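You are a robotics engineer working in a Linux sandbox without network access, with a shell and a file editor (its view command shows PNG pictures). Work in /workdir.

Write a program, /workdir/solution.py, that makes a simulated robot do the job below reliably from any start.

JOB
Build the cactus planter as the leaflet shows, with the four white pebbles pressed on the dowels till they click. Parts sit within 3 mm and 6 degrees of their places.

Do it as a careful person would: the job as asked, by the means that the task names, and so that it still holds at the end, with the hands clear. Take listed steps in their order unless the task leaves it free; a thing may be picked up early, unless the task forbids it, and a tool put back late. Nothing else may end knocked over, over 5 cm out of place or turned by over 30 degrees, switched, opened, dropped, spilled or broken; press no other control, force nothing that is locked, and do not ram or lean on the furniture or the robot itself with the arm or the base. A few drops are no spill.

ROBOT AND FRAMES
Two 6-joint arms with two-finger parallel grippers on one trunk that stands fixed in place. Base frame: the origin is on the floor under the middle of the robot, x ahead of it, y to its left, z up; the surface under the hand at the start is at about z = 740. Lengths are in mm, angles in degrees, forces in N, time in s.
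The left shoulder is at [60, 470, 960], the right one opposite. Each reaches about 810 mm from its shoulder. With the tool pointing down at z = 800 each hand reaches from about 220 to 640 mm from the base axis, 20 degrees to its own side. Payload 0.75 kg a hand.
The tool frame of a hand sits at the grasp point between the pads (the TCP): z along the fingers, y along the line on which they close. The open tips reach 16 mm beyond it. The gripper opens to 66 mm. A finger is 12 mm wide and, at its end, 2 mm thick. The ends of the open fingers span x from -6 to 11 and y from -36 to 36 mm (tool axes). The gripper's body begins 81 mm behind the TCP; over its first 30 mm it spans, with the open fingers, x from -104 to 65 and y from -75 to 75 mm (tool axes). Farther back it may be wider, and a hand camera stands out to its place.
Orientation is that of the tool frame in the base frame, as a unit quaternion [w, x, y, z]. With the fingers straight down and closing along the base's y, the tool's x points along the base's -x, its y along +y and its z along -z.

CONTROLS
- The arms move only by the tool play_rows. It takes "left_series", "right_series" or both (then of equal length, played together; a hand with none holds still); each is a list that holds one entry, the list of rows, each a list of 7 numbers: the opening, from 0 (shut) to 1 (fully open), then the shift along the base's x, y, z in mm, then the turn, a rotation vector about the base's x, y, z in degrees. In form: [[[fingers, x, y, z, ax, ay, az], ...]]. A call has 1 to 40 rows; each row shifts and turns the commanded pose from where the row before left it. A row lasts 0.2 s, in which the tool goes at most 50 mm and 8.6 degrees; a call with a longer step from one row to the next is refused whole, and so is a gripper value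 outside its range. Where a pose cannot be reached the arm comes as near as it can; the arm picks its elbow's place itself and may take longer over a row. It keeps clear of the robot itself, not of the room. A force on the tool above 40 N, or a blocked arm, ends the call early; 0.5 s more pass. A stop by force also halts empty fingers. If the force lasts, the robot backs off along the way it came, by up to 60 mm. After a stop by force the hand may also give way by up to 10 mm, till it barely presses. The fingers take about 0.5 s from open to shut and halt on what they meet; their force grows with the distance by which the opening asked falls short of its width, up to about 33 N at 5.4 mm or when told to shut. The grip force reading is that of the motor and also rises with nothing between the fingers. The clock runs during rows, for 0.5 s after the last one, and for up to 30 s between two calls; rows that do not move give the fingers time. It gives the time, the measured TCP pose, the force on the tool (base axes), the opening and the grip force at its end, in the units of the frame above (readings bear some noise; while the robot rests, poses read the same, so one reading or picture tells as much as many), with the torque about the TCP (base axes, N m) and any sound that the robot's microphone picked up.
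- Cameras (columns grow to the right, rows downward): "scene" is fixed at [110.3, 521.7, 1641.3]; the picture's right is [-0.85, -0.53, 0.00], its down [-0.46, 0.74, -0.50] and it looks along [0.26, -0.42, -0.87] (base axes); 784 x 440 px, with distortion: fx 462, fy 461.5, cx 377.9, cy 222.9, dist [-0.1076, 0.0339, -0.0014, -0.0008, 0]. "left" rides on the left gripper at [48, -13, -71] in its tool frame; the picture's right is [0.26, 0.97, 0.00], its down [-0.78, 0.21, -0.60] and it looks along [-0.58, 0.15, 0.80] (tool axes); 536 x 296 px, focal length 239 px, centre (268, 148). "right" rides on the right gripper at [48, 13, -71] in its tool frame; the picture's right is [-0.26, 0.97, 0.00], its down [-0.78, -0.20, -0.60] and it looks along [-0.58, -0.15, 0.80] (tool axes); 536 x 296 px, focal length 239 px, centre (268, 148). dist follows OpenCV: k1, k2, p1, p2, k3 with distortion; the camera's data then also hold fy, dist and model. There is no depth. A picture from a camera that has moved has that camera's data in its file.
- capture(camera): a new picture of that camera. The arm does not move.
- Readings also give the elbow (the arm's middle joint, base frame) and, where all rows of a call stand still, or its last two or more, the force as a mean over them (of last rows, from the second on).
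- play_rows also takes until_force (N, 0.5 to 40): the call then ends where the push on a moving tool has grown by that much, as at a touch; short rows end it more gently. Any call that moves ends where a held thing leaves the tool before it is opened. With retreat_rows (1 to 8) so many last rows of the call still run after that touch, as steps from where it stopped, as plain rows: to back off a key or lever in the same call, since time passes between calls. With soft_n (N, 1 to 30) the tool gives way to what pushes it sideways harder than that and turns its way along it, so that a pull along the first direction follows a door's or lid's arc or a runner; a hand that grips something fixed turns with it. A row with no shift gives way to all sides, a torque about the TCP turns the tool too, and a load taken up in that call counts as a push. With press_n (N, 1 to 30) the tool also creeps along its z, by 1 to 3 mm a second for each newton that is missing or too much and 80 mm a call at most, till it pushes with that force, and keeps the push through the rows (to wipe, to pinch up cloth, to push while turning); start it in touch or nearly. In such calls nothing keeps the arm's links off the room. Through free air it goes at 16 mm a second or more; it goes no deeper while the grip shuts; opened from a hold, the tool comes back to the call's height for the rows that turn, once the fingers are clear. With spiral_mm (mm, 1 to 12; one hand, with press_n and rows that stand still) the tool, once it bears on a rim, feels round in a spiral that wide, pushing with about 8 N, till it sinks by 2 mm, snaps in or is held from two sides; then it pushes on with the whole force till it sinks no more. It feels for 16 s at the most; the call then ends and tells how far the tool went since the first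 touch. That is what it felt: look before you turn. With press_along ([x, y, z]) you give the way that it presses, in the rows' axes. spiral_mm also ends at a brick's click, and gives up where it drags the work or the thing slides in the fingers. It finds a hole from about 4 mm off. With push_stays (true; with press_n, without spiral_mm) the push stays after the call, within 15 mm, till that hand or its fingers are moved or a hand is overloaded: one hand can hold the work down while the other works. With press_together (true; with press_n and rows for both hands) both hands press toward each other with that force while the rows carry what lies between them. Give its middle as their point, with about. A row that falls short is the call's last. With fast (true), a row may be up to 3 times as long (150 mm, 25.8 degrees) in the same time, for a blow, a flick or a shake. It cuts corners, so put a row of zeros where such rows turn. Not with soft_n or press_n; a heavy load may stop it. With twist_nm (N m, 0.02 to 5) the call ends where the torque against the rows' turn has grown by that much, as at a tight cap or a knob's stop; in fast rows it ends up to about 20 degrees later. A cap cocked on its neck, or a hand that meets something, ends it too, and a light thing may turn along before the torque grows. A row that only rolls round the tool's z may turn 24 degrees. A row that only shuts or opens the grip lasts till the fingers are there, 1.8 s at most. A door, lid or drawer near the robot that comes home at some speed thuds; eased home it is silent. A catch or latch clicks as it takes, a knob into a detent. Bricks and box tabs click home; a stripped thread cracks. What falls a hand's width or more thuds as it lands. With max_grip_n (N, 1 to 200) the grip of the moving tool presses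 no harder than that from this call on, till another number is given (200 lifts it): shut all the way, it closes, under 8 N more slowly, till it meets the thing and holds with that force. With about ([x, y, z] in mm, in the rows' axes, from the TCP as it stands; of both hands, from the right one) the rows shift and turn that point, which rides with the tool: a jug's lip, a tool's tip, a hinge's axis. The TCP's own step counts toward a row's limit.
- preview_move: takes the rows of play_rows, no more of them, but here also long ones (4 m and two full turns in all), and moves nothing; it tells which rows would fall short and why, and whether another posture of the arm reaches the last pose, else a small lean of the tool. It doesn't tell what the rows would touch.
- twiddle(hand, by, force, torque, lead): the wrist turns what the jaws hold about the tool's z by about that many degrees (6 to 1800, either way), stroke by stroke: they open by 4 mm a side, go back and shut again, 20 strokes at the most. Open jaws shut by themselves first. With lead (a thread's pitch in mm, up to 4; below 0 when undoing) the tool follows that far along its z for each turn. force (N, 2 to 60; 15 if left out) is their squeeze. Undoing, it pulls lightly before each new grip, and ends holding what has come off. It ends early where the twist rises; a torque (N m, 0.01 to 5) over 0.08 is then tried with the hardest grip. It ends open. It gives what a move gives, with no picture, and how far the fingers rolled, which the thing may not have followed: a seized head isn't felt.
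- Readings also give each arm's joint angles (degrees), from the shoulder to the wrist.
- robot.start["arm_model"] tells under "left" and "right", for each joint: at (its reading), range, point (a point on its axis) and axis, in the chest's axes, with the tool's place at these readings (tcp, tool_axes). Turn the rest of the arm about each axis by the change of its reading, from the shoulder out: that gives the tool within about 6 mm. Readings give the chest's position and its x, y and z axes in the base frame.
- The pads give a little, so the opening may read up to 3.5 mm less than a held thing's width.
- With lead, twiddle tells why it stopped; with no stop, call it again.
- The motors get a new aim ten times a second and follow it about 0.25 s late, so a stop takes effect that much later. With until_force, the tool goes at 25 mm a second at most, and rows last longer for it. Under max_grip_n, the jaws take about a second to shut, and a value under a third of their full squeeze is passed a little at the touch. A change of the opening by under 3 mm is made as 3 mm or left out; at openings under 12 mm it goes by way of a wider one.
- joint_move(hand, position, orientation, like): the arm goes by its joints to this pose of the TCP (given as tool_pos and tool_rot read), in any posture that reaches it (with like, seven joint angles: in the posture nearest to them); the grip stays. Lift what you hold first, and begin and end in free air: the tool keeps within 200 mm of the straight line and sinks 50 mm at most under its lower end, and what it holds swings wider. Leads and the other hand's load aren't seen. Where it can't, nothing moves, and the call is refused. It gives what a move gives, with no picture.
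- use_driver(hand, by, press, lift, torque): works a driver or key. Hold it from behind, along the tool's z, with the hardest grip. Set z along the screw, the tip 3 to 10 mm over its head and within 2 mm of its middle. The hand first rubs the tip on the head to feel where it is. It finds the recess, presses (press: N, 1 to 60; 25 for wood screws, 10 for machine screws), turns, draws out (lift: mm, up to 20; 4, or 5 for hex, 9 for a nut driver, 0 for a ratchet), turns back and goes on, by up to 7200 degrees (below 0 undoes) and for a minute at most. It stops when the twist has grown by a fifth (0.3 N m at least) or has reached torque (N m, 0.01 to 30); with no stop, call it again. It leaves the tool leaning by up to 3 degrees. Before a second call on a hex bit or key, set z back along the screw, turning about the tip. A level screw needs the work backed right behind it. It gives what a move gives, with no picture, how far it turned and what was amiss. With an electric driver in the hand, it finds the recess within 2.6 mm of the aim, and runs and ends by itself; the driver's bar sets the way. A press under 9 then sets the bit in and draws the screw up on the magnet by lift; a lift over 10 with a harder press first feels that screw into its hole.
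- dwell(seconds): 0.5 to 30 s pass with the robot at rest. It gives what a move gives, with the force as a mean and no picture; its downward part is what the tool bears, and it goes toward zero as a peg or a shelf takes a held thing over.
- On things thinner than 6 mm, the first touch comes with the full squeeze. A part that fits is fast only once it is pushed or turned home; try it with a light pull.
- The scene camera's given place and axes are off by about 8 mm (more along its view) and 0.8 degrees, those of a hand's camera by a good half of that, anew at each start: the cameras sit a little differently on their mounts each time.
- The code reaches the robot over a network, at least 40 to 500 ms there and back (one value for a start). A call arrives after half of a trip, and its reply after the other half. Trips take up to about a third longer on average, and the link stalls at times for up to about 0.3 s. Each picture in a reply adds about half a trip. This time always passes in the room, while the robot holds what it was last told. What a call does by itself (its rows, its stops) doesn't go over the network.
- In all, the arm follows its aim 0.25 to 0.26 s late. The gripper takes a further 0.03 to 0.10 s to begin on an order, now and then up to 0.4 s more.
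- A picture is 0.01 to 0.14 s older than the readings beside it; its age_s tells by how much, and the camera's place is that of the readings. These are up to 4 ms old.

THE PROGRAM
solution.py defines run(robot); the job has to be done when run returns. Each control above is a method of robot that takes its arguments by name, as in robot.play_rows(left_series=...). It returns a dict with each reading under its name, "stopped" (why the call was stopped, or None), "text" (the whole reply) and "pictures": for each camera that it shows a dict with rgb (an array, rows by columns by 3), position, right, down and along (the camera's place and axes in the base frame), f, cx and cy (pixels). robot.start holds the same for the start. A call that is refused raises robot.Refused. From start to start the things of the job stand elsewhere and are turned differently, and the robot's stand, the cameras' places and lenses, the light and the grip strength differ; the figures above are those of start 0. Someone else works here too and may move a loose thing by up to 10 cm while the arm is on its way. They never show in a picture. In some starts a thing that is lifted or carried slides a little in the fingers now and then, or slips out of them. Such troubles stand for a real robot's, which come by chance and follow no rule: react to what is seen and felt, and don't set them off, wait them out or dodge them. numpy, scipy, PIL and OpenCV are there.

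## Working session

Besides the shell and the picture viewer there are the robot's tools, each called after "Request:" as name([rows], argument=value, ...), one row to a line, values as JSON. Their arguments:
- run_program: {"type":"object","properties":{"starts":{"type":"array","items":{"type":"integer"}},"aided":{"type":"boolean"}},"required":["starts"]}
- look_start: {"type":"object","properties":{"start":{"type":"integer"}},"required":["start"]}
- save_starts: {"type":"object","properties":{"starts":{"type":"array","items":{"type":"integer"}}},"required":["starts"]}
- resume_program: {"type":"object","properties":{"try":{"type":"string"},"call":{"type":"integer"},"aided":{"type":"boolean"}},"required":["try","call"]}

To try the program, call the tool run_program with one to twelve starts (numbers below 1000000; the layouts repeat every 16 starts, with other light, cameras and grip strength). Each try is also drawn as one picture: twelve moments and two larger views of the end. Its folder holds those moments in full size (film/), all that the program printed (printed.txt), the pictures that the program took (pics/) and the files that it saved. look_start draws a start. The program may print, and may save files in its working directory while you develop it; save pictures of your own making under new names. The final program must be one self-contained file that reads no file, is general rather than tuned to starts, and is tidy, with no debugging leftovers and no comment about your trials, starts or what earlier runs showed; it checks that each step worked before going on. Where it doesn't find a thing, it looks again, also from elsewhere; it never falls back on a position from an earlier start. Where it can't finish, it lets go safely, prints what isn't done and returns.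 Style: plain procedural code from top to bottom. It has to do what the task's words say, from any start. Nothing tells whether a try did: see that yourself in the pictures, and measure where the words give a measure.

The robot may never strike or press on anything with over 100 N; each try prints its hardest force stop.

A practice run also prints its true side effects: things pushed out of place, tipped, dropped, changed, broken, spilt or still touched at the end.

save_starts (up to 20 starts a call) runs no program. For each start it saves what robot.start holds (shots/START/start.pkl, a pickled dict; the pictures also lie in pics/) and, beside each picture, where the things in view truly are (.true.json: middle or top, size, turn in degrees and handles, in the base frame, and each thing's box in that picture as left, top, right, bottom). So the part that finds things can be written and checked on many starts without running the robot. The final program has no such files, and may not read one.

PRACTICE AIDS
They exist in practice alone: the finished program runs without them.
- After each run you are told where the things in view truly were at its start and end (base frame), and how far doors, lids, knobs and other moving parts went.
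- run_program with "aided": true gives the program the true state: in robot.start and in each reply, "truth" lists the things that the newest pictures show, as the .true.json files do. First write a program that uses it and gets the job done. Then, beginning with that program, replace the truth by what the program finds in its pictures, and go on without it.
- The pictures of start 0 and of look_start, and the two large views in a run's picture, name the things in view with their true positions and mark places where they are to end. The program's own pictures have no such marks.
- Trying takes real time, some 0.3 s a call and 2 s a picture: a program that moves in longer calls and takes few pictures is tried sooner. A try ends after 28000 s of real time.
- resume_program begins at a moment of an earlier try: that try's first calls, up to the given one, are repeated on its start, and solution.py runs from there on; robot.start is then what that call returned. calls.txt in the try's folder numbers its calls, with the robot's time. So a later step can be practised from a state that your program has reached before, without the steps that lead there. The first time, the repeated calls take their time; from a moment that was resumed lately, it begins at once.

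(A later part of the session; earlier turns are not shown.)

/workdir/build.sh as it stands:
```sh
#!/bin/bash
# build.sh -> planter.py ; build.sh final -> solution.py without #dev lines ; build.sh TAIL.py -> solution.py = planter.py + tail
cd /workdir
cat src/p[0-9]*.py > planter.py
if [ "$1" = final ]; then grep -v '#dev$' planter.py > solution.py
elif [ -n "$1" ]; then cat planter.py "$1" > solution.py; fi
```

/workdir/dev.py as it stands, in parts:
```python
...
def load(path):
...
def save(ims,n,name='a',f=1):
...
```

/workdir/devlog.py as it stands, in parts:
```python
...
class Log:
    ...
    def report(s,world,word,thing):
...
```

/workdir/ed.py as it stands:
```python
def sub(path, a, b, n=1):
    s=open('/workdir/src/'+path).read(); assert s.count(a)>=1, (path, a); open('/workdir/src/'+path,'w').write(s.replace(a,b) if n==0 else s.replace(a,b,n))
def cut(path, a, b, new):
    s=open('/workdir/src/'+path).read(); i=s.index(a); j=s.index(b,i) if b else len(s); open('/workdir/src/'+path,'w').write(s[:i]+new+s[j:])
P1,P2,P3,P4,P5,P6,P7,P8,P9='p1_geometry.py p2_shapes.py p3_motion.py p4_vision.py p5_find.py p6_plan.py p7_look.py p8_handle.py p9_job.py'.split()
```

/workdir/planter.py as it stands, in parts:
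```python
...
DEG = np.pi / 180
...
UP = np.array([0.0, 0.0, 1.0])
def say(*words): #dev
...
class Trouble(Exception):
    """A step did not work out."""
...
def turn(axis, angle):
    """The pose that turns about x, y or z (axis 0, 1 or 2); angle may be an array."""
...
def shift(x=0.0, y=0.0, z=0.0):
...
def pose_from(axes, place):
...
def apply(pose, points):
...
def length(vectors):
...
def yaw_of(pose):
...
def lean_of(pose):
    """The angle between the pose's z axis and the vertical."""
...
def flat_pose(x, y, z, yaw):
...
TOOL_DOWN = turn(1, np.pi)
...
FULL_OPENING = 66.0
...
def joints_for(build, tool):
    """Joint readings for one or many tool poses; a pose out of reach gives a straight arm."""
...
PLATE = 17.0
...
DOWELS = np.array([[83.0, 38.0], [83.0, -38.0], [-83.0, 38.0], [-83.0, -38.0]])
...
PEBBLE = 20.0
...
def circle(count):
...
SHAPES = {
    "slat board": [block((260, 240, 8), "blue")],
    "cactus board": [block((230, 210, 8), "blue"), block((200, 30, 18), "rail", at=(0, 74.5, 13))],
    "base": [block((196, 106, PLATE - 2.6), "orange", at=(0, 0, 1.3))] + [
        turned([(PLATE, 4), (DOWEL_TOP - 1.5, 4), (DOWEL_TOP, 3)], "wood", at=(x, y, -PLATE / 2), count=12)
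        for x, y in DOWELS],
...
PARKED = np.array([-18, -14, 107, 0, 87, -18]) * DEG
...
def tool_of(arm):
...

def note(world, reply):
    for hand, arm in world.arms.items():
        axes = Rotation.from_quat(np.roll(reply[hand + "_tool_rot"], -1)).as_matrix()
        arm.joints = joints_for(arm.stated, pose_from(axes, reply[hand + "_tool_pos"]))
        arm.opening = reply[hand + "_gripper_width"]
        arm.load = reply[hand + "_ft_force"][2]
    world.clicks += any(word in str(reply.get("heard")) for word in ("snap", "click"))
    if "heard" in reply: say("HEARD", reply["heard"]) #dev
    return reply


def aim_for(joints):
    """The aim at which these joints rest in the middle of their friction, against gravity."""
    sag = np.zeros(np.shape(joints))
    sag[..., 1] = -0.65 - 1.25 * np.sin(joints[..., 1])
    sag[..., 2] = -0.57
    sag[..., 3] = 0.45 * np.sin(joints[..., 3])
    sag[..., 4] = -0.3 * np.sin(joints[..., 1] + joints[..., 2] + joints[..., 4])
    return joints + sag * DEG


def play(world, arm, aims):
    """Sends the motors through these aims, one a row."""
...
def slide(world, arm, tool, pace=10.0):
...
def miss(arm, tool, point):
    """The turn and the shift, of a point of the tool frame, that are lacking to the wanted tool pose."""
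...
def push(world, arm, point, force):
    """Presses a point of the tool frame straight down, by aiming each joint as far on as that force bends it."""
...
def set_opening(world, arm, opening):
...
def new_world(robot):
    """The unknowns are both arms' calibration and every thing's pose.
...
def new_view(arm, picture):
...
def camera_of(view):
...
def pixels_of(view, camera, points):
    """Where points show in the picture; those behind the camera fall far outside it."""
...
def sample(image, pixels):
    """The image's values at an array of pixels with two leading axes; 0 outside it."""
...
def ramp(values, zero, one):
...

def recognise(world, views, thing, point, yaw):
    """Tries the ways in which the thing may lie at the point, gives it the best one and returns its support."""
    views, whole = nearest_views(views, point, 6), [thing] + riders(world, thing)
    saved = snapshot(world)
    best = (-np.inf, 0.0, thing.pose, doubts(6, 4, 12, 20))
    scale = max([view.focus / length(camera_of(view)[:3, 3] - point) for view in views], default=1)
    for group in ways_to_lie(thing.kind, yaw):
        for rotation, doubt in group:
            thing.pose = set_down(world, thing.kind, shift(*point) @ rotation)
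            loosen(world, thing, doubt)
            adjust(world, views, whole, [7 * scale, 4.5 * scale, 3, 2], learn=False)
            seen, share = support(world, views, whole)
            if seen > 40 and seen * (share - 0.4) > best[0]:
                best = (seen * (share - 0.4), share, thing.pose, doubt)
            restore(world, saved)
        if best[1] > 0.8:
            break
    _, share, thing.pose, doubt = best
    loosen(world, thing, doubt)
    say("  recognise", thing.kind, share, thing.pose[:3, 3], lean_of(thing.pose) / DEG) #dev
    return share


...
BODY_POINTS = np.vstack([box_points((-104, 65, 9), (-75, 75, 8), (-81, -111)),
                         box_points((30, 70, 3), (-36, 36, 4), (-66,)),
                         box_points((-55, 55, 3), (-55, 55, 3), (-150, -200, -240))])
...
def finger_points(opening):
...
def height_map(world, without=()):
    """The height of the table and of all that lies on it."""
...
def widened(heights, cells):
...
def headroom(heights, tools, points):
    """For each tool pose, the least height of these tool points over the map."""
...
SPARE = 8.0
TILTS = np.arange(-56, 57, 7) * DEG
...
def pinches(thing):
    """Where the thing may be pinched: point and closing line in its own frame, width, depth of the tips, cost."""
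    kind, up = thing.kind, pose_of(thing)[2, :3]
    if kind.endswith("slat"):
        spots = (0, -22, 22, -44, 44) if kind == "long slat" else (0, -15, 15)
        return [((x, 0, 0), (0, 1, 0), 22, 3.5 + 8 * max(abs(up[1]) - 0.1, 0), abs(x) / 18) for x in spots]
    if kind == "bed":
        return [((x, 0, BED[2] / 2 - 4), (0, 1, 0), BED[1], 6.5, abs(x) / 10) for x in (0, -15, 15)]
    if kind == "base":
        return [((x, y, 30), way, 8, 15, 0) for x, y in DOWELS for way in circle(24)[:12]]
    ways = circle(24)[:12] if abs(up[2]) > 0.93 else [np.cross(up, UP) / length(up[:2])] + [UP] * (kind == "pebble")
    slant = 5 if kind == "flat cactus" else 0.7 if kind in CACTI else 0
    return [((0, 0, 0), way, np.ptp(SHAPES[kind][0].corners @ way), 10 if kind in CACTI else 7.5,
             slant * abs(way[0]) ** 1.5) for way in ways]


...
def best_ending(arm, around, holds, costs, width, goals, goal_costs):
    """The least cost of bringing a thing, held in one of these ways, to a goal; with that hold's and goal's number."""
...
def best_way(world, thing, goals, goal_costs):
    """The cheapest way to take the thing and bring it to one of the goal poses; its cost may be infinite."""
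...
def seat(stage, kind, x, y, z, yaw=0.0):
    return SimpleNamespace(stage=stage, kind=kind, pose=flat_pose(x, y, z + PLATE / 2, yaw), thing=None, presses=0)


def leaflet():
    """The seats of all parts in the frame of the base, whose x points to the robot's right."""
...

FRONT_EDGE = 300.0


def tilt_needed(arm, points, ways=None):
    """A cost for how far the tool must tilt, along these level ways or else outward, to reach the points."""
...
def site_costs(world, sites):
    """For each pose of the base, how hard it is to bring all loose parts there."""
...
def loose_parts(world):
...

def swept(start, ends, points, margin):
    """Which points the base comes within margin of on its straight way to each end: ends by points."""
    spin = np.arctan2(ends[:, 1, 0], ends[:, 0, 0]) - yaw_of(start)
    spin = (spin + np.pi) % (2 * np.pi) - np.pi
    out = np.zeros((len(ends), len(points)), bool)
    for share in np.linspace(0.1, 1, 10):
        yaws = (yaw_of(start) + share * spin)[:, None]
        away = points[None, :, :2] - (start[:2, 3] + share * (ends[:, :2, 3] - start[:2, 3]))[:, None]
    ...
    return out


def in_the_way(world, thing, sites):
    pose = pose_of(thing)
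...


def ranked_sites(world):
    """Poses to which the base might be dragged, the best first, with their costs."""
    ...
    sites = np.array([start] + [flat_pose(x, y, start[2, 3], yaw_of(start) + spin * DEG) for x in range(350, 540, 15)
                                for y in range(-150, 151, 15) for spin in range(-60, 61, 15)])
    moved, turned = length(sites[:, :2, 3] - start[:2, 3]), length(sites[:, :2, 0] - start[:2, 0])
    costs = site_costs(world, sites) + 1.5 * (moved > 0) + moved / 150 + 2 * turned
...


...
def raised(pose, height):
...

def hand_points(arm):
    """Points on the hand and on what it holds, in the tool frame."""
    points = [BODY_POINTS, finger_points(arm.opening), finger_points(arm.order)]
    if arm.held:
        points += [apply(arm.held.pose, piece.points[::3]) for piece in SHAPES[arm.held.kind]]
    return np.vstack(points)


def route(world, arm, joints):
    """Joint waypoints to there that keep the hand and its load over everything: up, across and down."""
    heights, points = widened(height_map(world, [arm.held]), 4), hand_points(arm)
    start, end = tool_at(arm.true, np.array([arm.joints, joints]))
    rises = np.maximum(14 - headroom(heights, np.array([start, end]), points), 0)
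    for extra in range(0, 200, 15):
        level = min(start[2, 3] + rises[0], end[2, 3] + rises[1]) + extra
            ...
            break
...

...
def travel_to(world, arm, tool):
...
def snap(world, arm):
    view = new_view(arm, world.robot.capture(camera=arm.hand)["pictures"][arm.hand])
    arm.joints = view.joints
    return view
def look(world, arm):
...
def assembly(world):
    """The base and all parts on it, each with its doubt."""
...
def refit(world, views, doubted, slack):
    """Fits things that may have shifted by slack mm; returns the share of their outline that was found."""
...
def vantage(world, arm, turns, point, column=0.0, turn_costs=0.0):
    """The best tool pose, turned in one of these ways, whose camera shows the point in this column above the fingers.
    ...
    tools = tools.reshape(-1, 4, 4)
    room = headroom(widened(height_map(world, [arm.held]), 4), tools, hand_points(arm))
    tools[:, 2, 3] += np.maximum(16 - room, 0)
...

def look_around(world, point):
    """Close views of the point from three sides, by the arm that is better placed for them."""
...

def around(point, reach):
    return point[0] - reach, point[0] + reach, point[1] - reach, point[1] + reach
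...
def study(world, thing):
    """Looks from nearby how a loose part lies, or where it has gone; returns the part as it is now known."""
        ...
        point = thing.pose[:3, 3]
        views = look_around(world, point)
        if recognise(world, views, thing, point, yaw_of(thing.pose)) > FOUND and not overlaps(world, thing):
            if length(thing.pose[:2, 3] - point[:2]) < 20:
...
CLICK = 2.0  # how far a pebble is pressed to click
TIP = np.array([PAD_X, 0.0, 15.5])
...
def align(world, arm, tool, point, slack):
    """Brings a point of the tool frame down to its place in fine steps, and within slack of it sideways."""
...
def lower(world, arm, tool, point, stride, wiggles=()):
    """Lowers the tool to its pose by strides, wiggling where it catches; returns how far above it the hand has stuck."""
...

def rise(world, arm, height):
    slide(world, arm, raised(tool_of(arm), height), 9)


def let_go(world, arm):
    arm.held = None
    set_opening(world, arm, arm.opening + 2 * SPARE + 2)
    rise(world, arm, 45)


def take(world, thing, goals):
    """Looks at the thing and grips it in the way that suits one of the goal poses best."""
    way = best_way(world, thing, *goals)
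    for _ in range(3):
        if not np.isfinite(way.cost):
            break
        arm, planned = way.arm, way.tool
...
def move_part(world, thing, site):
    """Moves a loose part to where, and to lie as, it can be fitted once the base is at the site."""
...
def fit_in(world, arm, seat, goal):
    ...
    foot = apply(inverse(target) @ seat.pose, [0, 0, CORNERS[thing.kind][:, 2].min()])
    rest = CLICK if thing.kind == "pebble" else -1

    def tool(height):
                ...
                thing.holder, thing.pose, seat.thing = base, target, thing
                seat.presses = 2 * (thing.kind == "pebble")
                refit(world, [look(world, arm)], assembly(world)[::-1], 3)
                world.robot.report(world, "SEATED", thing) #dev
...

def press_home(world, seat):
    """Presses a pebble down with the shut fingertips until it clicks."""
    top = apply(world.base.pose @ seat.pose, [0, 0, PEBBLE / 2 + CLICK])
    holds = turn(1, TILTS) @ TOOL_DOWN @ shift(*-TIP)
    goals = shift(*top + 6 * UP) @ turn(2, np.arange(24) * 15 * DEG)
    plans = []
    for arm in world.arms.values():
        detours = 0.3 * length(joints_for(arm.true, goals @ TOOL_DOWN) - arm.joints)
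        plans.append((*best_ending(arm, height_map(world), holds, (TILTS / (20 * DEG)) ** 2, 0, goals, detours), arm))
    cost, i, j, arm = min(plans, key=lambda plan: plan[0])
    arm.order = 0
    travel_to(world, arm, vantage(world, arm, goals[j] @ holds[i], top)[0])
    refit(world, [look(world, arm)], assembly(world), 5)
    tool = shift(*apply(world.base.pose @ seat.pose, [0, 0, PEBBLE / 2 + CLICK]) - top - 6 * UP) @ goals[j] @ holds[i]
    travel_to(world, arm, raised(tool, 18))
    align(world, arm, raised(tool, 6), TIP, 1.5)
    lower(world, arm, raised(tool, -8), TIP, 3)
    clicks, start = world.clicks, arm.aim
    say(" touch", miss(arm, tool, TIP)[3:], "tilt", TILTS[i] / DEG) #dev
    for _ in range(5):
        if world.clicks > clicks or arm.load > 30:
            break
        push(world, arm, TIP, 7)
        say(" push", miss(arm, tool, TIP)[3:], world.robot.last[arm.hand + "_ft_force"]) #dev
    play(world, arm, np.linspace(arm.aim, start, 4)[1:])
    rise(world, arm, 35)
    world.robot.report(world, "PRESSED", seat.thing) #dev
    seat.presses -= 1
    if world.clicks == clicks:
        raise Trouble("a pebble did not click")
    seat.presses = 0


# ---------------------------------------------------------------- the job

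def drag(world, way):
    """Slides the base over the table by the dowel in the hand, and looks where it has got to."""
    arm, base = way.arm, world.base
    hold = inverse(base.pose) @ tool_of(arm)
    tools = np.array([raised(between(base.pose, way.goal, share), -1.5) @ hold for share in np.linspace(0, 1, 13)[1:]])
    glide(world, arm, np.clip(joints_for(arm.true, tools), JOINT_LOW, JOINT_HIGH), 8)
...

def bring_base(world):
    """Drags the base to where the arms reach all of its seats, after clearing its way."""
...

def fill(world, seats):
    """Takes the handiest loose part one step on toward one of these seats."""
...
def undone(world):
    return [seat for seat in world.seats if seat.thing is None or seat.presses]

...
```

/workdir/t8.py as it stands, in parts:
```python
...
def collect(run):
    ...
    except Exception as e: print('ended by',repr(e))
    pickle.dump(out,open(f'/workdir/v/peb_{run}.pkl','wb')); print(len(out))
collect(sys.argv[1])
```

```bash
cd /workdir && cat > t9.py <<'E'
from dev import *
def darkness(rgb,cam,f,mid,clear,pose):
    v=SimpleNamespace(focus=f,middle=mid); foot=apply(pose,[0,0,-10]); to=cam[:3,3]-foot; cos=-pose[:3,2]@to/length(to)
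    pts=apply(pose,np.array([circle(12)*r+[0,0,-10] for r in (1.2,2.4,6.5,7.5)]))
    px=pixels_of(v,cam,pts); g=sample(rgb,px).astype(float).sum(2); c=sample(clear.astype(np.float32),px).min()
    return cos,c,1-g[:2].mean()/max(np.median(g[2:]),1),f/length(to),px.mean((0,1))
ims=[]
for run in ('024_start42','024_start43'):
  for n,pose,vs in pickle.load(open(f'v/peb_{run}.pkl','rb')):
    out=[]
    for flip in (0,np.pi):
        R=[darkness(*v,pose@turn(0,flip)) for v in vs]
        out.append(' '.join('%.1f:%.2f'%(r[0],r[2]) for r in R if r[0]>.15 and r[1]>.9))
    print(run[-2:],n,'lean %.0f'%(lean_of(pose)/DEG),'foot',out[0],'| top',out[1])
    if 45<lean_of(pose)/DEG<135 and len(vs)==3:
        for v in vs:
            p=pixels_of(SimpleNamespace(focus=v[2],middle=v[3]),v[1],pose[:3,3]); im=cv2.resize(cv2.getRectSubPix(v[0][...,::-1].copy(),(56,56),tuple(p)),None,fx=3,fy=3,interpolation=cv2.INTER_CUBIC)
            q=(pixels_of(SimpleNamespace(focus=v[2],middle=v[3]),v[1],apply(pose,[0,0,-10]))-p+28)*3; cv2.circle(im,tuple(q.astype(int)),2,(0,0,255),-1); cv2.putText(im,str(n),(2,14),0,.5,(0,0,255)); ims.append(im)
save(ims,9)
E
python t9.py
```

```text
42 64 lean 92 foot  | top 0.4:0.04 0.3:0.05 0.3:0.10 0.6:-0.05
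42 64 lean 0 foot  | top 1.0:-0.02 0.9:-0.00 0.9:-0.00 1.0:-0.02 1.0:0.00 1.0:-0.02
42 64 lean 0 foot  | top 0.9:-0.00 0.9:-0.01 1.0:-0.01 0.9:-0.01 0.9:-0.01 1.0:-0.01
42 64 lean 0 foot  | top 0.9:-0.01 0.7:-0.01 1.0:-0.01 0.9:-0.01 0.8:-0.03 0.9:-0.01
42 101 lean 0 foot  | top 0.8:-0.03 0.8:-0.01 0.9:-0.00
42 127 lean 0 foot  | top 0.9:0.00 0.9:0.01 0.9:-0.01
42 133 lean 0 foot  | top 0.9:0.01 0.9:0.02 0.9:0.01
42 158 lean 0 foot  | top 0.9:0.01 0.9:0.01 0.9:0.01
42 197 lean 0 foot  | top 0.9:0.02 0.9:0.01 0.9:0.01
42 246 lean 0 foot  | top 0.9:0.00 0.9:-0.00 0.9:-0.00
42 299 lean 0 foot  | top 0.6:-0.03 0.7:-0.02 0.8:-0.02
42 355 lean 91 foot 0.3:-0.04 | top 0.2:0.03
42 381 lean 93 foot  | top 0.2:0.15
42 387 lean 93 foot  | top 0.2:0.13
42 413 lean 92 foot  | top 0.2:0.09
42 419 lean 93 foot  | top 0.2:0.11
42 445 lean 180 foot 0.9:0.67 0.9:0.78 0.9:0.74 | top 
42 451 lean 180 foot 0.9:0.74 0.9:0.78 0.9:0.66 | top 
42 477 lean 93 foot 0.4:0.42 | top 
42 483 lean 90 foot  | top 0.4:0.38
42 509 lean 180 foot 0.9:0.72 0.8:0.68 0.8:0.74 | top 
42 516 lean 180 foot 0.9:0.67 0.9:0.75 0.9:0.71 | top 
42 540 lean 90 foot 0.4:0.42 | top 
42 546 lean 89 foot  | top 
42 570 lean 180 foot 0.9:0.76 0.8:0.71 1.0:0.76 | top 
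42 576 lean 180 foot 0.9:0.73 0.8:0.73 1.0:0.77 | top 
42 600 lean 90 foot  | top 0.4:0.29
42 606 lean 90 foot 0.5:0.38 | top 
42 634 lean 0 foot  | top 0.9:-0.02 0.8:-0.02 1.0:-0.00
42 640 lean 0 foot  | top 0.8:-0.02 0.9:-0.04 1.0:-0.01
43 64 lean 0 foot  | top 1.0:-0.01 0.9:-0.00 0.7:-0.02 0.8:-0.02 0.6:-0.01 0.7:-0.01
43 64 lean 0 foot  | top 0.9:-0.01 0.9:-0.00 1.0:-0.01 0.9:-0.00 0.7:-0.02 0.9:-0.00
43 64 lean 0 foot  | top 0.9:-0.00 0.6:-0.04 0.7:-0.01 0.5:-0.01 0.5:-0.00
43 64 lean 180 foot 1.0:0.56 1.0:0.60 0.8:0.64 0.7:0.41 0.8:0.43 0.8:0.60 | top 
43 117 lean 0 foot  | top 0.8:-0.03
43 123 lean 0 foot  | top 0.8:-0.03 0.9:-0.03 0.8:-0.01
43 187 lean 0 foot  | top 0.9:-0.01 0.9:0.00 0.9:-0.02
43 296 lean 0 foot  | top 0.9:-0.00 0.7:-0.00 0.4:-0.02 0.5:-0.02
43 296 lean 180 foot 0.8:0.65 1.0:0.58 1.0:0.58 0.7:0.37 0.8:0.61 0.8:0.48 | top 
43 302 lean 0 foot  | top 0.8:0.03 0.9:-0.00 0.9:-0.01
43 355 lean 180 foot 1.0:0.86 0.9:0.72 0.8:0.68 | top 
43 380 lean 93 foot 0.2:0.04 | top 0.2:0.02
43 386 lean 92 foot 0.2:0.15 | top 0.2:-0.02
43 411 lean 0 foot  | top 0.9:-0.03 0.9:-0.02 0.9:-0.02
43 417 lean 0 foot  | top 0.9:-0.02 0.9:-0.01 0.9:-0.01
```

View /workdir/v/a.png

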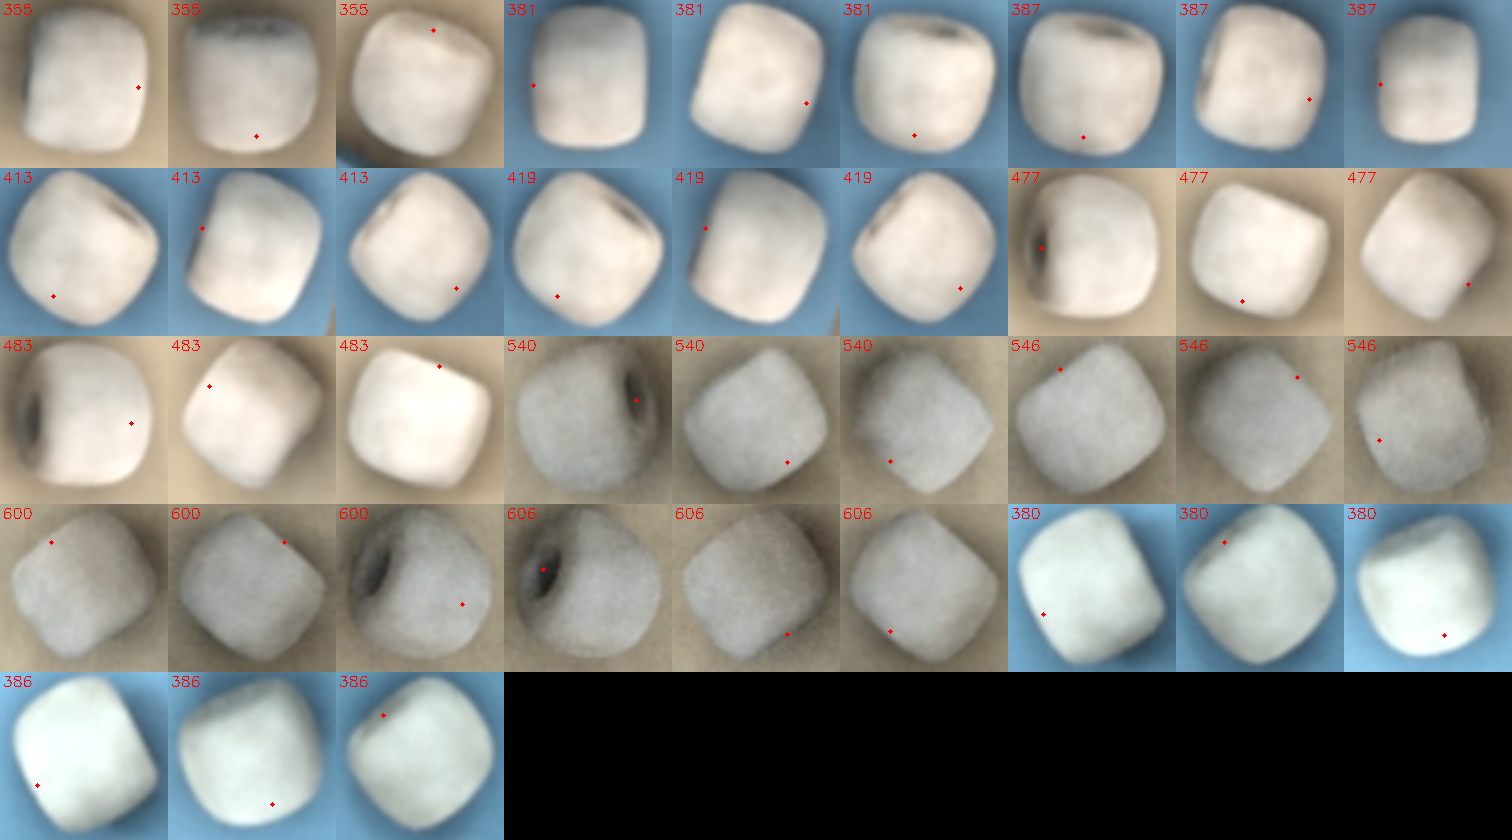

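```bash
cd /workdir && cp -r src src_ctx5 && cat > e1.py <<'E'
from ed import *
# pebble's hole
sub(P5,'''def recognise(world, views, thing, point, yaw):''','''def hollowness(views, pose):
    """Above 0 if the views show a dark hole in the foot of a pebble posed so, below 0 if they show none."""
    rings = apply(pose, [circle(12) * radius - UP * PEBBLE / 2 for radius in (1.2, 2.4, 6.5, 7.5)])
    total = 0.0
    for view in views:
        camera = camera_of(view)
        ray, pixels = rings.mean((0, 1)) - camera[:3, 3], pixels_of(view, camera, rings)
        facing, light = ray @ pose[:3, 2] / length(ray), sample(view.rgb, pixels).sum(2)
        if facing > 0.15 and sample(view.clear, pixels).min() > 0.5:
            total += (1 - light[:2].mean() / max(np.median(light[2:]), 1) - 0.35 * facing) * facing / length(ray)
    return total


def recognise(world, views, thing, point, yaw):''')
sub(P5,'''    _, share, thing.pose, doubt = best
''','''    _, share, thing.pose, doubt = best
    if thing.kind == "pebble":
        thing.pose = max(thing.pose, thing.pose @ turn(0, np.pi), key=lambda pose: hollowness(views, pose))
''')
cut(P7,'def look_around(','def around(','''def look_around(world, point, axis=UP):
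    """Close views of the point from three sides, none square to the axis, by the arm that is better placed for them."""
    tilts = np.array([[a, b] for a in (-30, -15, 0, 15, 30) for b in (-25, 0, 25)]) * DEG
    plans = []
    for arm in world.arms.values():
        out, stops = point - arm.true.shoulder[:3, 3], []
        for spin in (-80, 0, 80):
            turns = turn(2, np.arctan2(out[1], out[0]) + spin * DEG) @ turn(1, tilts[:, 0]) @ turn(0, tilts[:, 1]) @ TOOL_DOWN
            facing = abs((turns @ arm.true.mount)[:, :3, :3] @ [0, -0.29, 0.96] @ axis)
            stops.append(vantage(world, arm, turns, point, 0, 4 * (tilts**2).sum(1) + 5 * ramp(facing, 0.6, 0.2)))
        plans.append((sum(cost for _, cost in stops) + 2 * (length(arm.joints - PARKED) < 10 * DEG), arm, stops))
    _, arm, stops = min(plans, key=lambda plan: plan[0])
    arm.order = FULL_OPENING
    views = []
    for tool, _ in sorted(stops, key=lambda stop: joints_for(arm.true, stop[0])[5] * np.sign(-arm.joints[5])):
        travel_to(world, arm, tool)
        views.append(look(world, arm))
    return views


''')
sub(P7,"views = look_around(world, point)\n        if recognise","views = look_around(world, point, thing.pose[:3, 2] if thing.kind == \"pebble\" else UP)\n        if recognise")
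cut(P7,'def hand_points(','def route(','''def hand_points(arm):
    """Points on the hand and on what it holds, in the tool frame; empty fingers may be at any opening."""
    if not arm.held:
        return np.vstack([BODY_POINTS] + [finger_points(opening) for opening in (10, 38, FULL_OPENING)])
    return np.vstack([BODY_POINTS, finger_points(arm.opening)]
                     + [apply(arm.held.pose, piece.points[::3]) for piece in SHAPES[arm.held.kind]])


def room_under(world, arm, tools):
    """For each tool pose, how far the hand and its load are above everything near."""
    return headroom(widened(height_map(world, [arm.held]), 4), tools, hand_points(arm))


''')
sub(P7,"room = headroom(widened(height_map(world, [arm.held]), 4), tools, hand_points(arm))","room = room_under(world, arm, tools)")
sub(P7,'''    view = new_view(arm, world.robot.capture(camera=arm.hand)["pictures"][arm.hand])
''','''    view = new_view(arm, listen(world, world.robot.capture(camera=arm.hand))["pictures"][arm.hand])
''')
cut(P3,'def note(','def aim_for','''def listen(world, reply):
    world.clicks += any(word in str(reply.get("heard")) for word in ("snap", "click"))
    if "heard" in reply: say("HEARD", reply["heard"]) #dev
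    return reply


def note(world, reply):
    for hand, arm in world.arms.items():
        axes = Rotation.from_quat(np.roll(reply[hand + "_tool_rot"], -1)).as_matrix()
        arm.joints = joints_for(arm.stated, pose_from(axes, reply[hand + "_tool_pos"]))
        arm.opening = reply[hand + "_gripper_width"]
        arm.load = reply[hand + "_ft_force"][2]
    return listen(world, reply)


''')
cut(P8,'def rise(','def take(','''def rise(world, arm, height):
    slide(world, arm, raised(tool_of(arm), height), 9)


def withdraw(world, arm):
    """Lifts the empty hand straight up to where its fingers are free to move."""
    rise(world, arm, max(40, 6 - room_under(world, arm, tool_of(arm)[None])[0]))


def let_go(world, arm):
    arm.held = None
    set_opening(world, arm, arm.opening + 2 * SPARE + 2)
    withdraw(world, arm)


''')
cut(P8,'def press_home(',None,'''def press_home(world, seat):
    """Presses a pebble down with the lower edge of the shut fingertips until it clicks."""
    def top():
        return apply(world.base.pose @ seat.pose, [0, 0, PEBBLE / 2 + CLICK])

    edges = TIP - np.outer(np.sign(TILTS), [4.5, 0, 0])
    holds = turn(1, TILTS) @ TOOL_DOWN @ np.array([shift(*-edge) for edge in edges])
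    spins = turn(2, np.arange(24) * 15 * DEG)
    goals = shift(*top() + 6 * UP) @ spins
    plans = []
    for arm in world.arms.values():
        detours = 0.3 * length(joints_for(arm.true, goals @ TOOL_DOWN) - arm.joints)
        plans.append((*best_ending(arm, height_map(world), holds, (TILTS / (20 * DEG)) ** 2, 0, goals, detours), arm))
    _, i, j, arm = min(plans, key=lambda plan: plan[0])
    arm.order = 0
    travel_to(world, arm, vantage(world, arm, goals[j] @ holds[i], top())[0])
    refit(world, [look(world, arm)], assembly(world), 5)
    tool = shift(*top()) @ spins[j] @ holds[i]
    travel_to(world, arm, raised(tool, 30))
    seat.presses += 1
    clicks = world.clicks
    for _ in range(3):
        slide(world, arm, raised(tool, 16), 7)
        align(world, arm, raised(tool, 6), edges[i], 1.5)
        lower(world, arm, raised(tool, -8), edges[i], 3)
        start = arm.aim
        say(" touch", miss(arm, tool, edges[i])[3:], "tilt", TILTS[i] / DEG) #dev
        for _ in range(5):
            if world.clicks > clicks or arm.load > 30:
                break
            push(world, arm, edges[i], 7)
            say(" push", miss(arm, tool, edges[i])[3:], world.robot.last[arm.hand + "_ft_force"]) #dev
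        play(world, arm, np.linspace(arm.aim, start, 4)[1:])
        withdraw(world, arm)
        world.robot.report(world, "PRESSED", seat.thing) #dev
        if world.clicks > clicks:
            seat.fast = True
            return
    raise Trouble("a pebble did not click")
''')
sub(P8,'''                seat.presses = 2 * (thing.kind == "pebble")
''','''                seat.fast, seat.presses = thing.kind != "pebble" or world.clicks > clicks, 0
''')
sub(P8,'''    rest = CLICK if thing.kind == "pebble" else -1
''','''    rest, clicks = CLICK if thing.kind == "pebble" else -1, world.clicks
''')
sub(P6,'''    return SimpleNamespace(stage=stage, kind=kind, pose=flat_pose(x, y, z + PLATE / 2, yaw), thing=None, presses=0)''',
'''    """thing is the part that sits here; a pebble is fast only once it has clicked."""
    return SimpleNamespace(stage=stage, kind=kind, pose=flat_pose(x, y, z + PLATE / 2, yaw), thing=None, fast=False, presses=0)''')
sub(P9,"if seat.thing is None or seat.presses]","if seat.thing is None or not seat.fast and seat.presses < 2]")
# dragging
sub(P6,"for x, y in DOWELS for way in circle(24)[:12]]","for x, y in thing.handles for way in circle(24)[:12]]")
cut(P6,'def swept(','def in_the_way(','''def spins_to(start, ends):
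    return (np.arctan2(ends[:, 1, 0], ends[:, 0, 0]) - yaw_of(start) + np.pi) % (2 * np.pi) - np.pi


def handles(start, ends):
    """By which dowels the base can be slid to each end without pivoting in the grip: ends by dowels."""
    spins, moves = spins_to(start, ends), ends[:, :2, 3] - start[:2, 3]
    speeds = np.hypot(length(moves), RUB_RADIUS * spins) + 1e-6
    out = np.ones((len(ends), len(DOWELS)), bool)
    for share in (0.25, 0.75):
        xs, ys = np.moveaxis(turn(2, yaw_of(start) + share * spins)[:, :2, :2] @ DOWELS.T, 1, 0)
        levers = (RUB_RADIUS**2 * spins[:, None] - xs * moves[:, 1:] + ys * moves[:, :1]) / speeds[:, None]
        out &= abs(levers) < GRIP_LEVER
    return out


def swept(start, ends, points, margin):
    """Which points the base comes within margin of on its straight way to each end: ends by points."""
    out = np.zeros((len(ends), len(points)), bool)
    for share in np.linspace(0.1, 1, 10):
        yaws = (yaw_of(start) + share * spins_to(start, ends))[:, None]
        away = points[None, :, :2] - (start[:2, 3] + share * (ends[:, :2, 3] - start[:2, 3]))[:, None]
        along = abs(away[..., 0] * np.cos(yaws) + away[..., 1] * np.sin(yaws)) - 98
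        across = abs(away[..., 1] * np.cos(yaws) - away[..., 0] * np.sin(yaws)) - 53
        out |= np.hypot(np.maximum(along, 0), np.maximum(across, 0)) < margin * min(1, 0.2 + 1.6 * share)
    return out


''')
sub(P6,'FRONT_EDGE = 300.0\n','''FRONT_EDGE = 300.0
RUB_RADIUS = 97.0  # how far from its middle the base rubs on the table
GRIP_LEVER = 27.0  # the twist that a gripped dowel bears, divided by the force that slides the base
''')
sub(P6,'''for spin in range(-60, 61, 15)])
''','''for spin in range(-60, 61, 10)])
    sites = sites[handles(start, sites).any(1)]
''')
cut(P9,'def bring_base(','def fill(','''def can_drag(world, site):
    world.base.handles = DOWELS[handles(world.base.pose, site[None])[0]]
    return np.isfinite(best_way(world, world.base, site[None], np.zeros(1)).cost)


def bring_base(world):
    """Drags the base to where the arms reach all of its seats, after clearing its way."""
    for _ in range(8):
        sites, costs = ranked_sites(world)
        site = next((site for site in sites[costs < costs[-1] - 1][:30] if can_drag(world, site)), None)
        if site is None:
            return
        blocking = [thing for thing in loose_parts(world) if in_the_way(world, thing, site[None])[0]]
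        say("site", site[:2, 3], yaw_of(site) / DEG, costs[0], "stay", costs[-1], str([thing.kind for thing in blocking])) #dev
        if blocking:
            move_part(world, study(world, blocking[0]), site)
        else:
            drag(world, take(world, world.base, (site[None], np.zeros(1))))


''')
E
python e1.py && ./build.sh && cat > t.py <<'E'
from dev import *
import layouts
def saved(s):
    world=new_world(SimpleNamespace(start=devlog.load(glob.glob(f'runs/00[78]_start{s}')[0]+'/log.pkl')[0][2]))
    arms,world.things,world.spread,world.clutter=pickle.load(open(f'v/w{s}.pkl','rb')); world.base=world.things[2]; world.seats=leaflet()
    for h,a in world.arms.items(): a.joints=PARKED.copy(); a.true=arms[h].true; a.table_colour=arms[h].table_colour
    return world
if __name__=='__main__':
  ims=[]
  for s in range(32,48):
    world=saved(s); t0=time.time(); things=[(t.kind,t.pose) for t in world.things]; extra=[]; out=[]
    for k in range(3):
        sites,costs=ranked_sites(world)
        site=next((site for site in sites[costs < costs[-1] - 1][:30] if can_drag(world, site)), None)
        if site is None: break
        clear=[t for t in loose_parts(world) if in_the_way(world,t,site[None])[0]]
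        out.append('stay %.1f -> reach %.1f %s'%(costs[-1],site_costs(world,site[None])[0],[t.kind for t in clear])); extra.append(('base',site)); world.base.pose=site
    print(s%16,'%.1f s'%(time.time()-t0),'end %.1f'%costs[-1],out)
    ims.append(layouts.top(things,str(s%16),extra=extra))
  save(ims,4)
E
python t.py
```

```text
0 0.3 s end 10.0 ['stay 39.0 -> reach 10.0 []']
1 0.3 s end 14.8 ['stay 19.2 -> reach 14.8 []']
2 0.3 s end 8.2 ["stay 46.6 -> reach 8.2 ['long slat']"]
3 0.3 s end 7.9 ["stay 29.1 -> reach 7.9 ['pebble']"]
4 0.4 s end 9.1 ['stay 39.0 -> reach 9.1 []']
5 0.3 s end 8.9 ["stay 101.6 -> reach 8.9 ['long slat', 'short slat', 'pebble']"]
6 2.3 s end 7.1 ["stay 85.8 -> reach 7.1 ['long slat', 'pebble']"]
7 0.4 s end 10.1 ["stay 59.2 -> reach 10.1 ['short slat', 'pebble']"]
8 0.4 s end 7.7 ["stay 85.9 -> reach 7.7 ['short slat', 'pebble']"]
9 0.4 s end 4.2 ["stay 21.5 -> reach 4.2 ['short slat']"]
10 0.5 s end 9.1 ["stay 48.5 -> reach 9.1 ['short slat', 'pebble']"]
11 0.5 s end 15.0 ["stay 41.6 -> reach 15.0 ['short slat']"]
12 0.4 s end 10.8 ["stay 29.8 -> reach 10.8 ['pebble', 'pebble']"]
13 0.4 s end 8.1 ["stay 29.4 -> reach 8.1 ['pebble']"]
14 0.1 s end 11.0 []
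15 0.5 s end 8.1 ["stay 58.6 -> reach 8.1 ['long slat']"]
```

View /workdir/v/a.png

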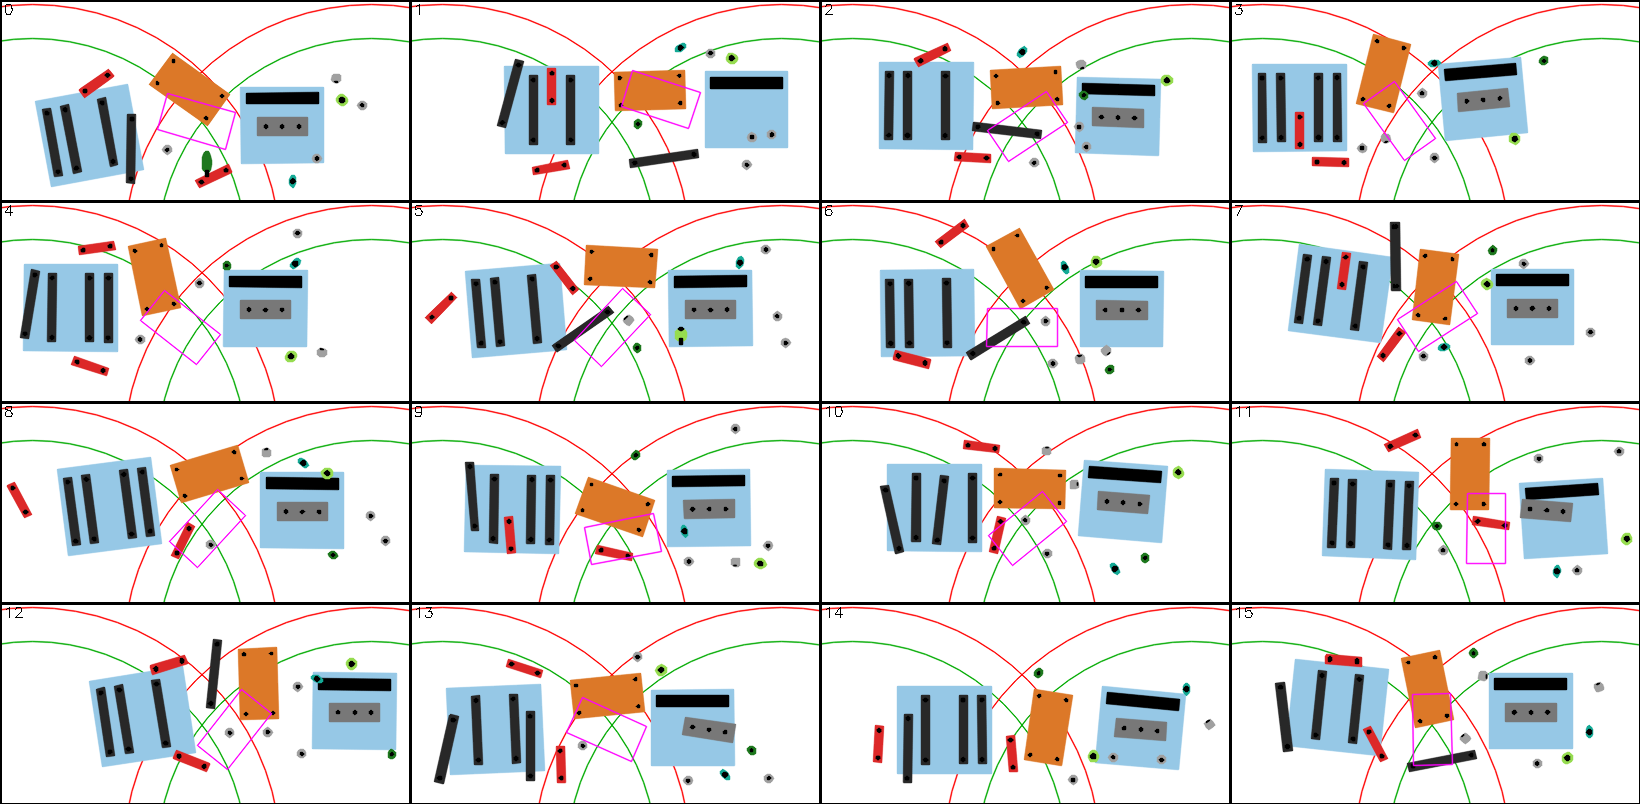

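```bash
cd /workdir && cat > e2.py <<'E'
from ed import *
sub(P9,'''        if site is None:
            return
''','''        if site is None:
            break
''')
sub(P9,'''            drag(world, take(world, world.base, (site[None], np.zeros(1))))
''','''            drag(world, take(world, world.base, (site[None], np.zeros(1))))
    if world.base.pose[1, 0] > 0:
        world.base.pose = world.base.pose @ turn(2, np.pi)
''')
E
python e2.py && echo '{"final":true,"troubles":3}' > v/opts.json && ./build.sh tail_dev.py && python -c "import solution"
```

```text
(no output)
```

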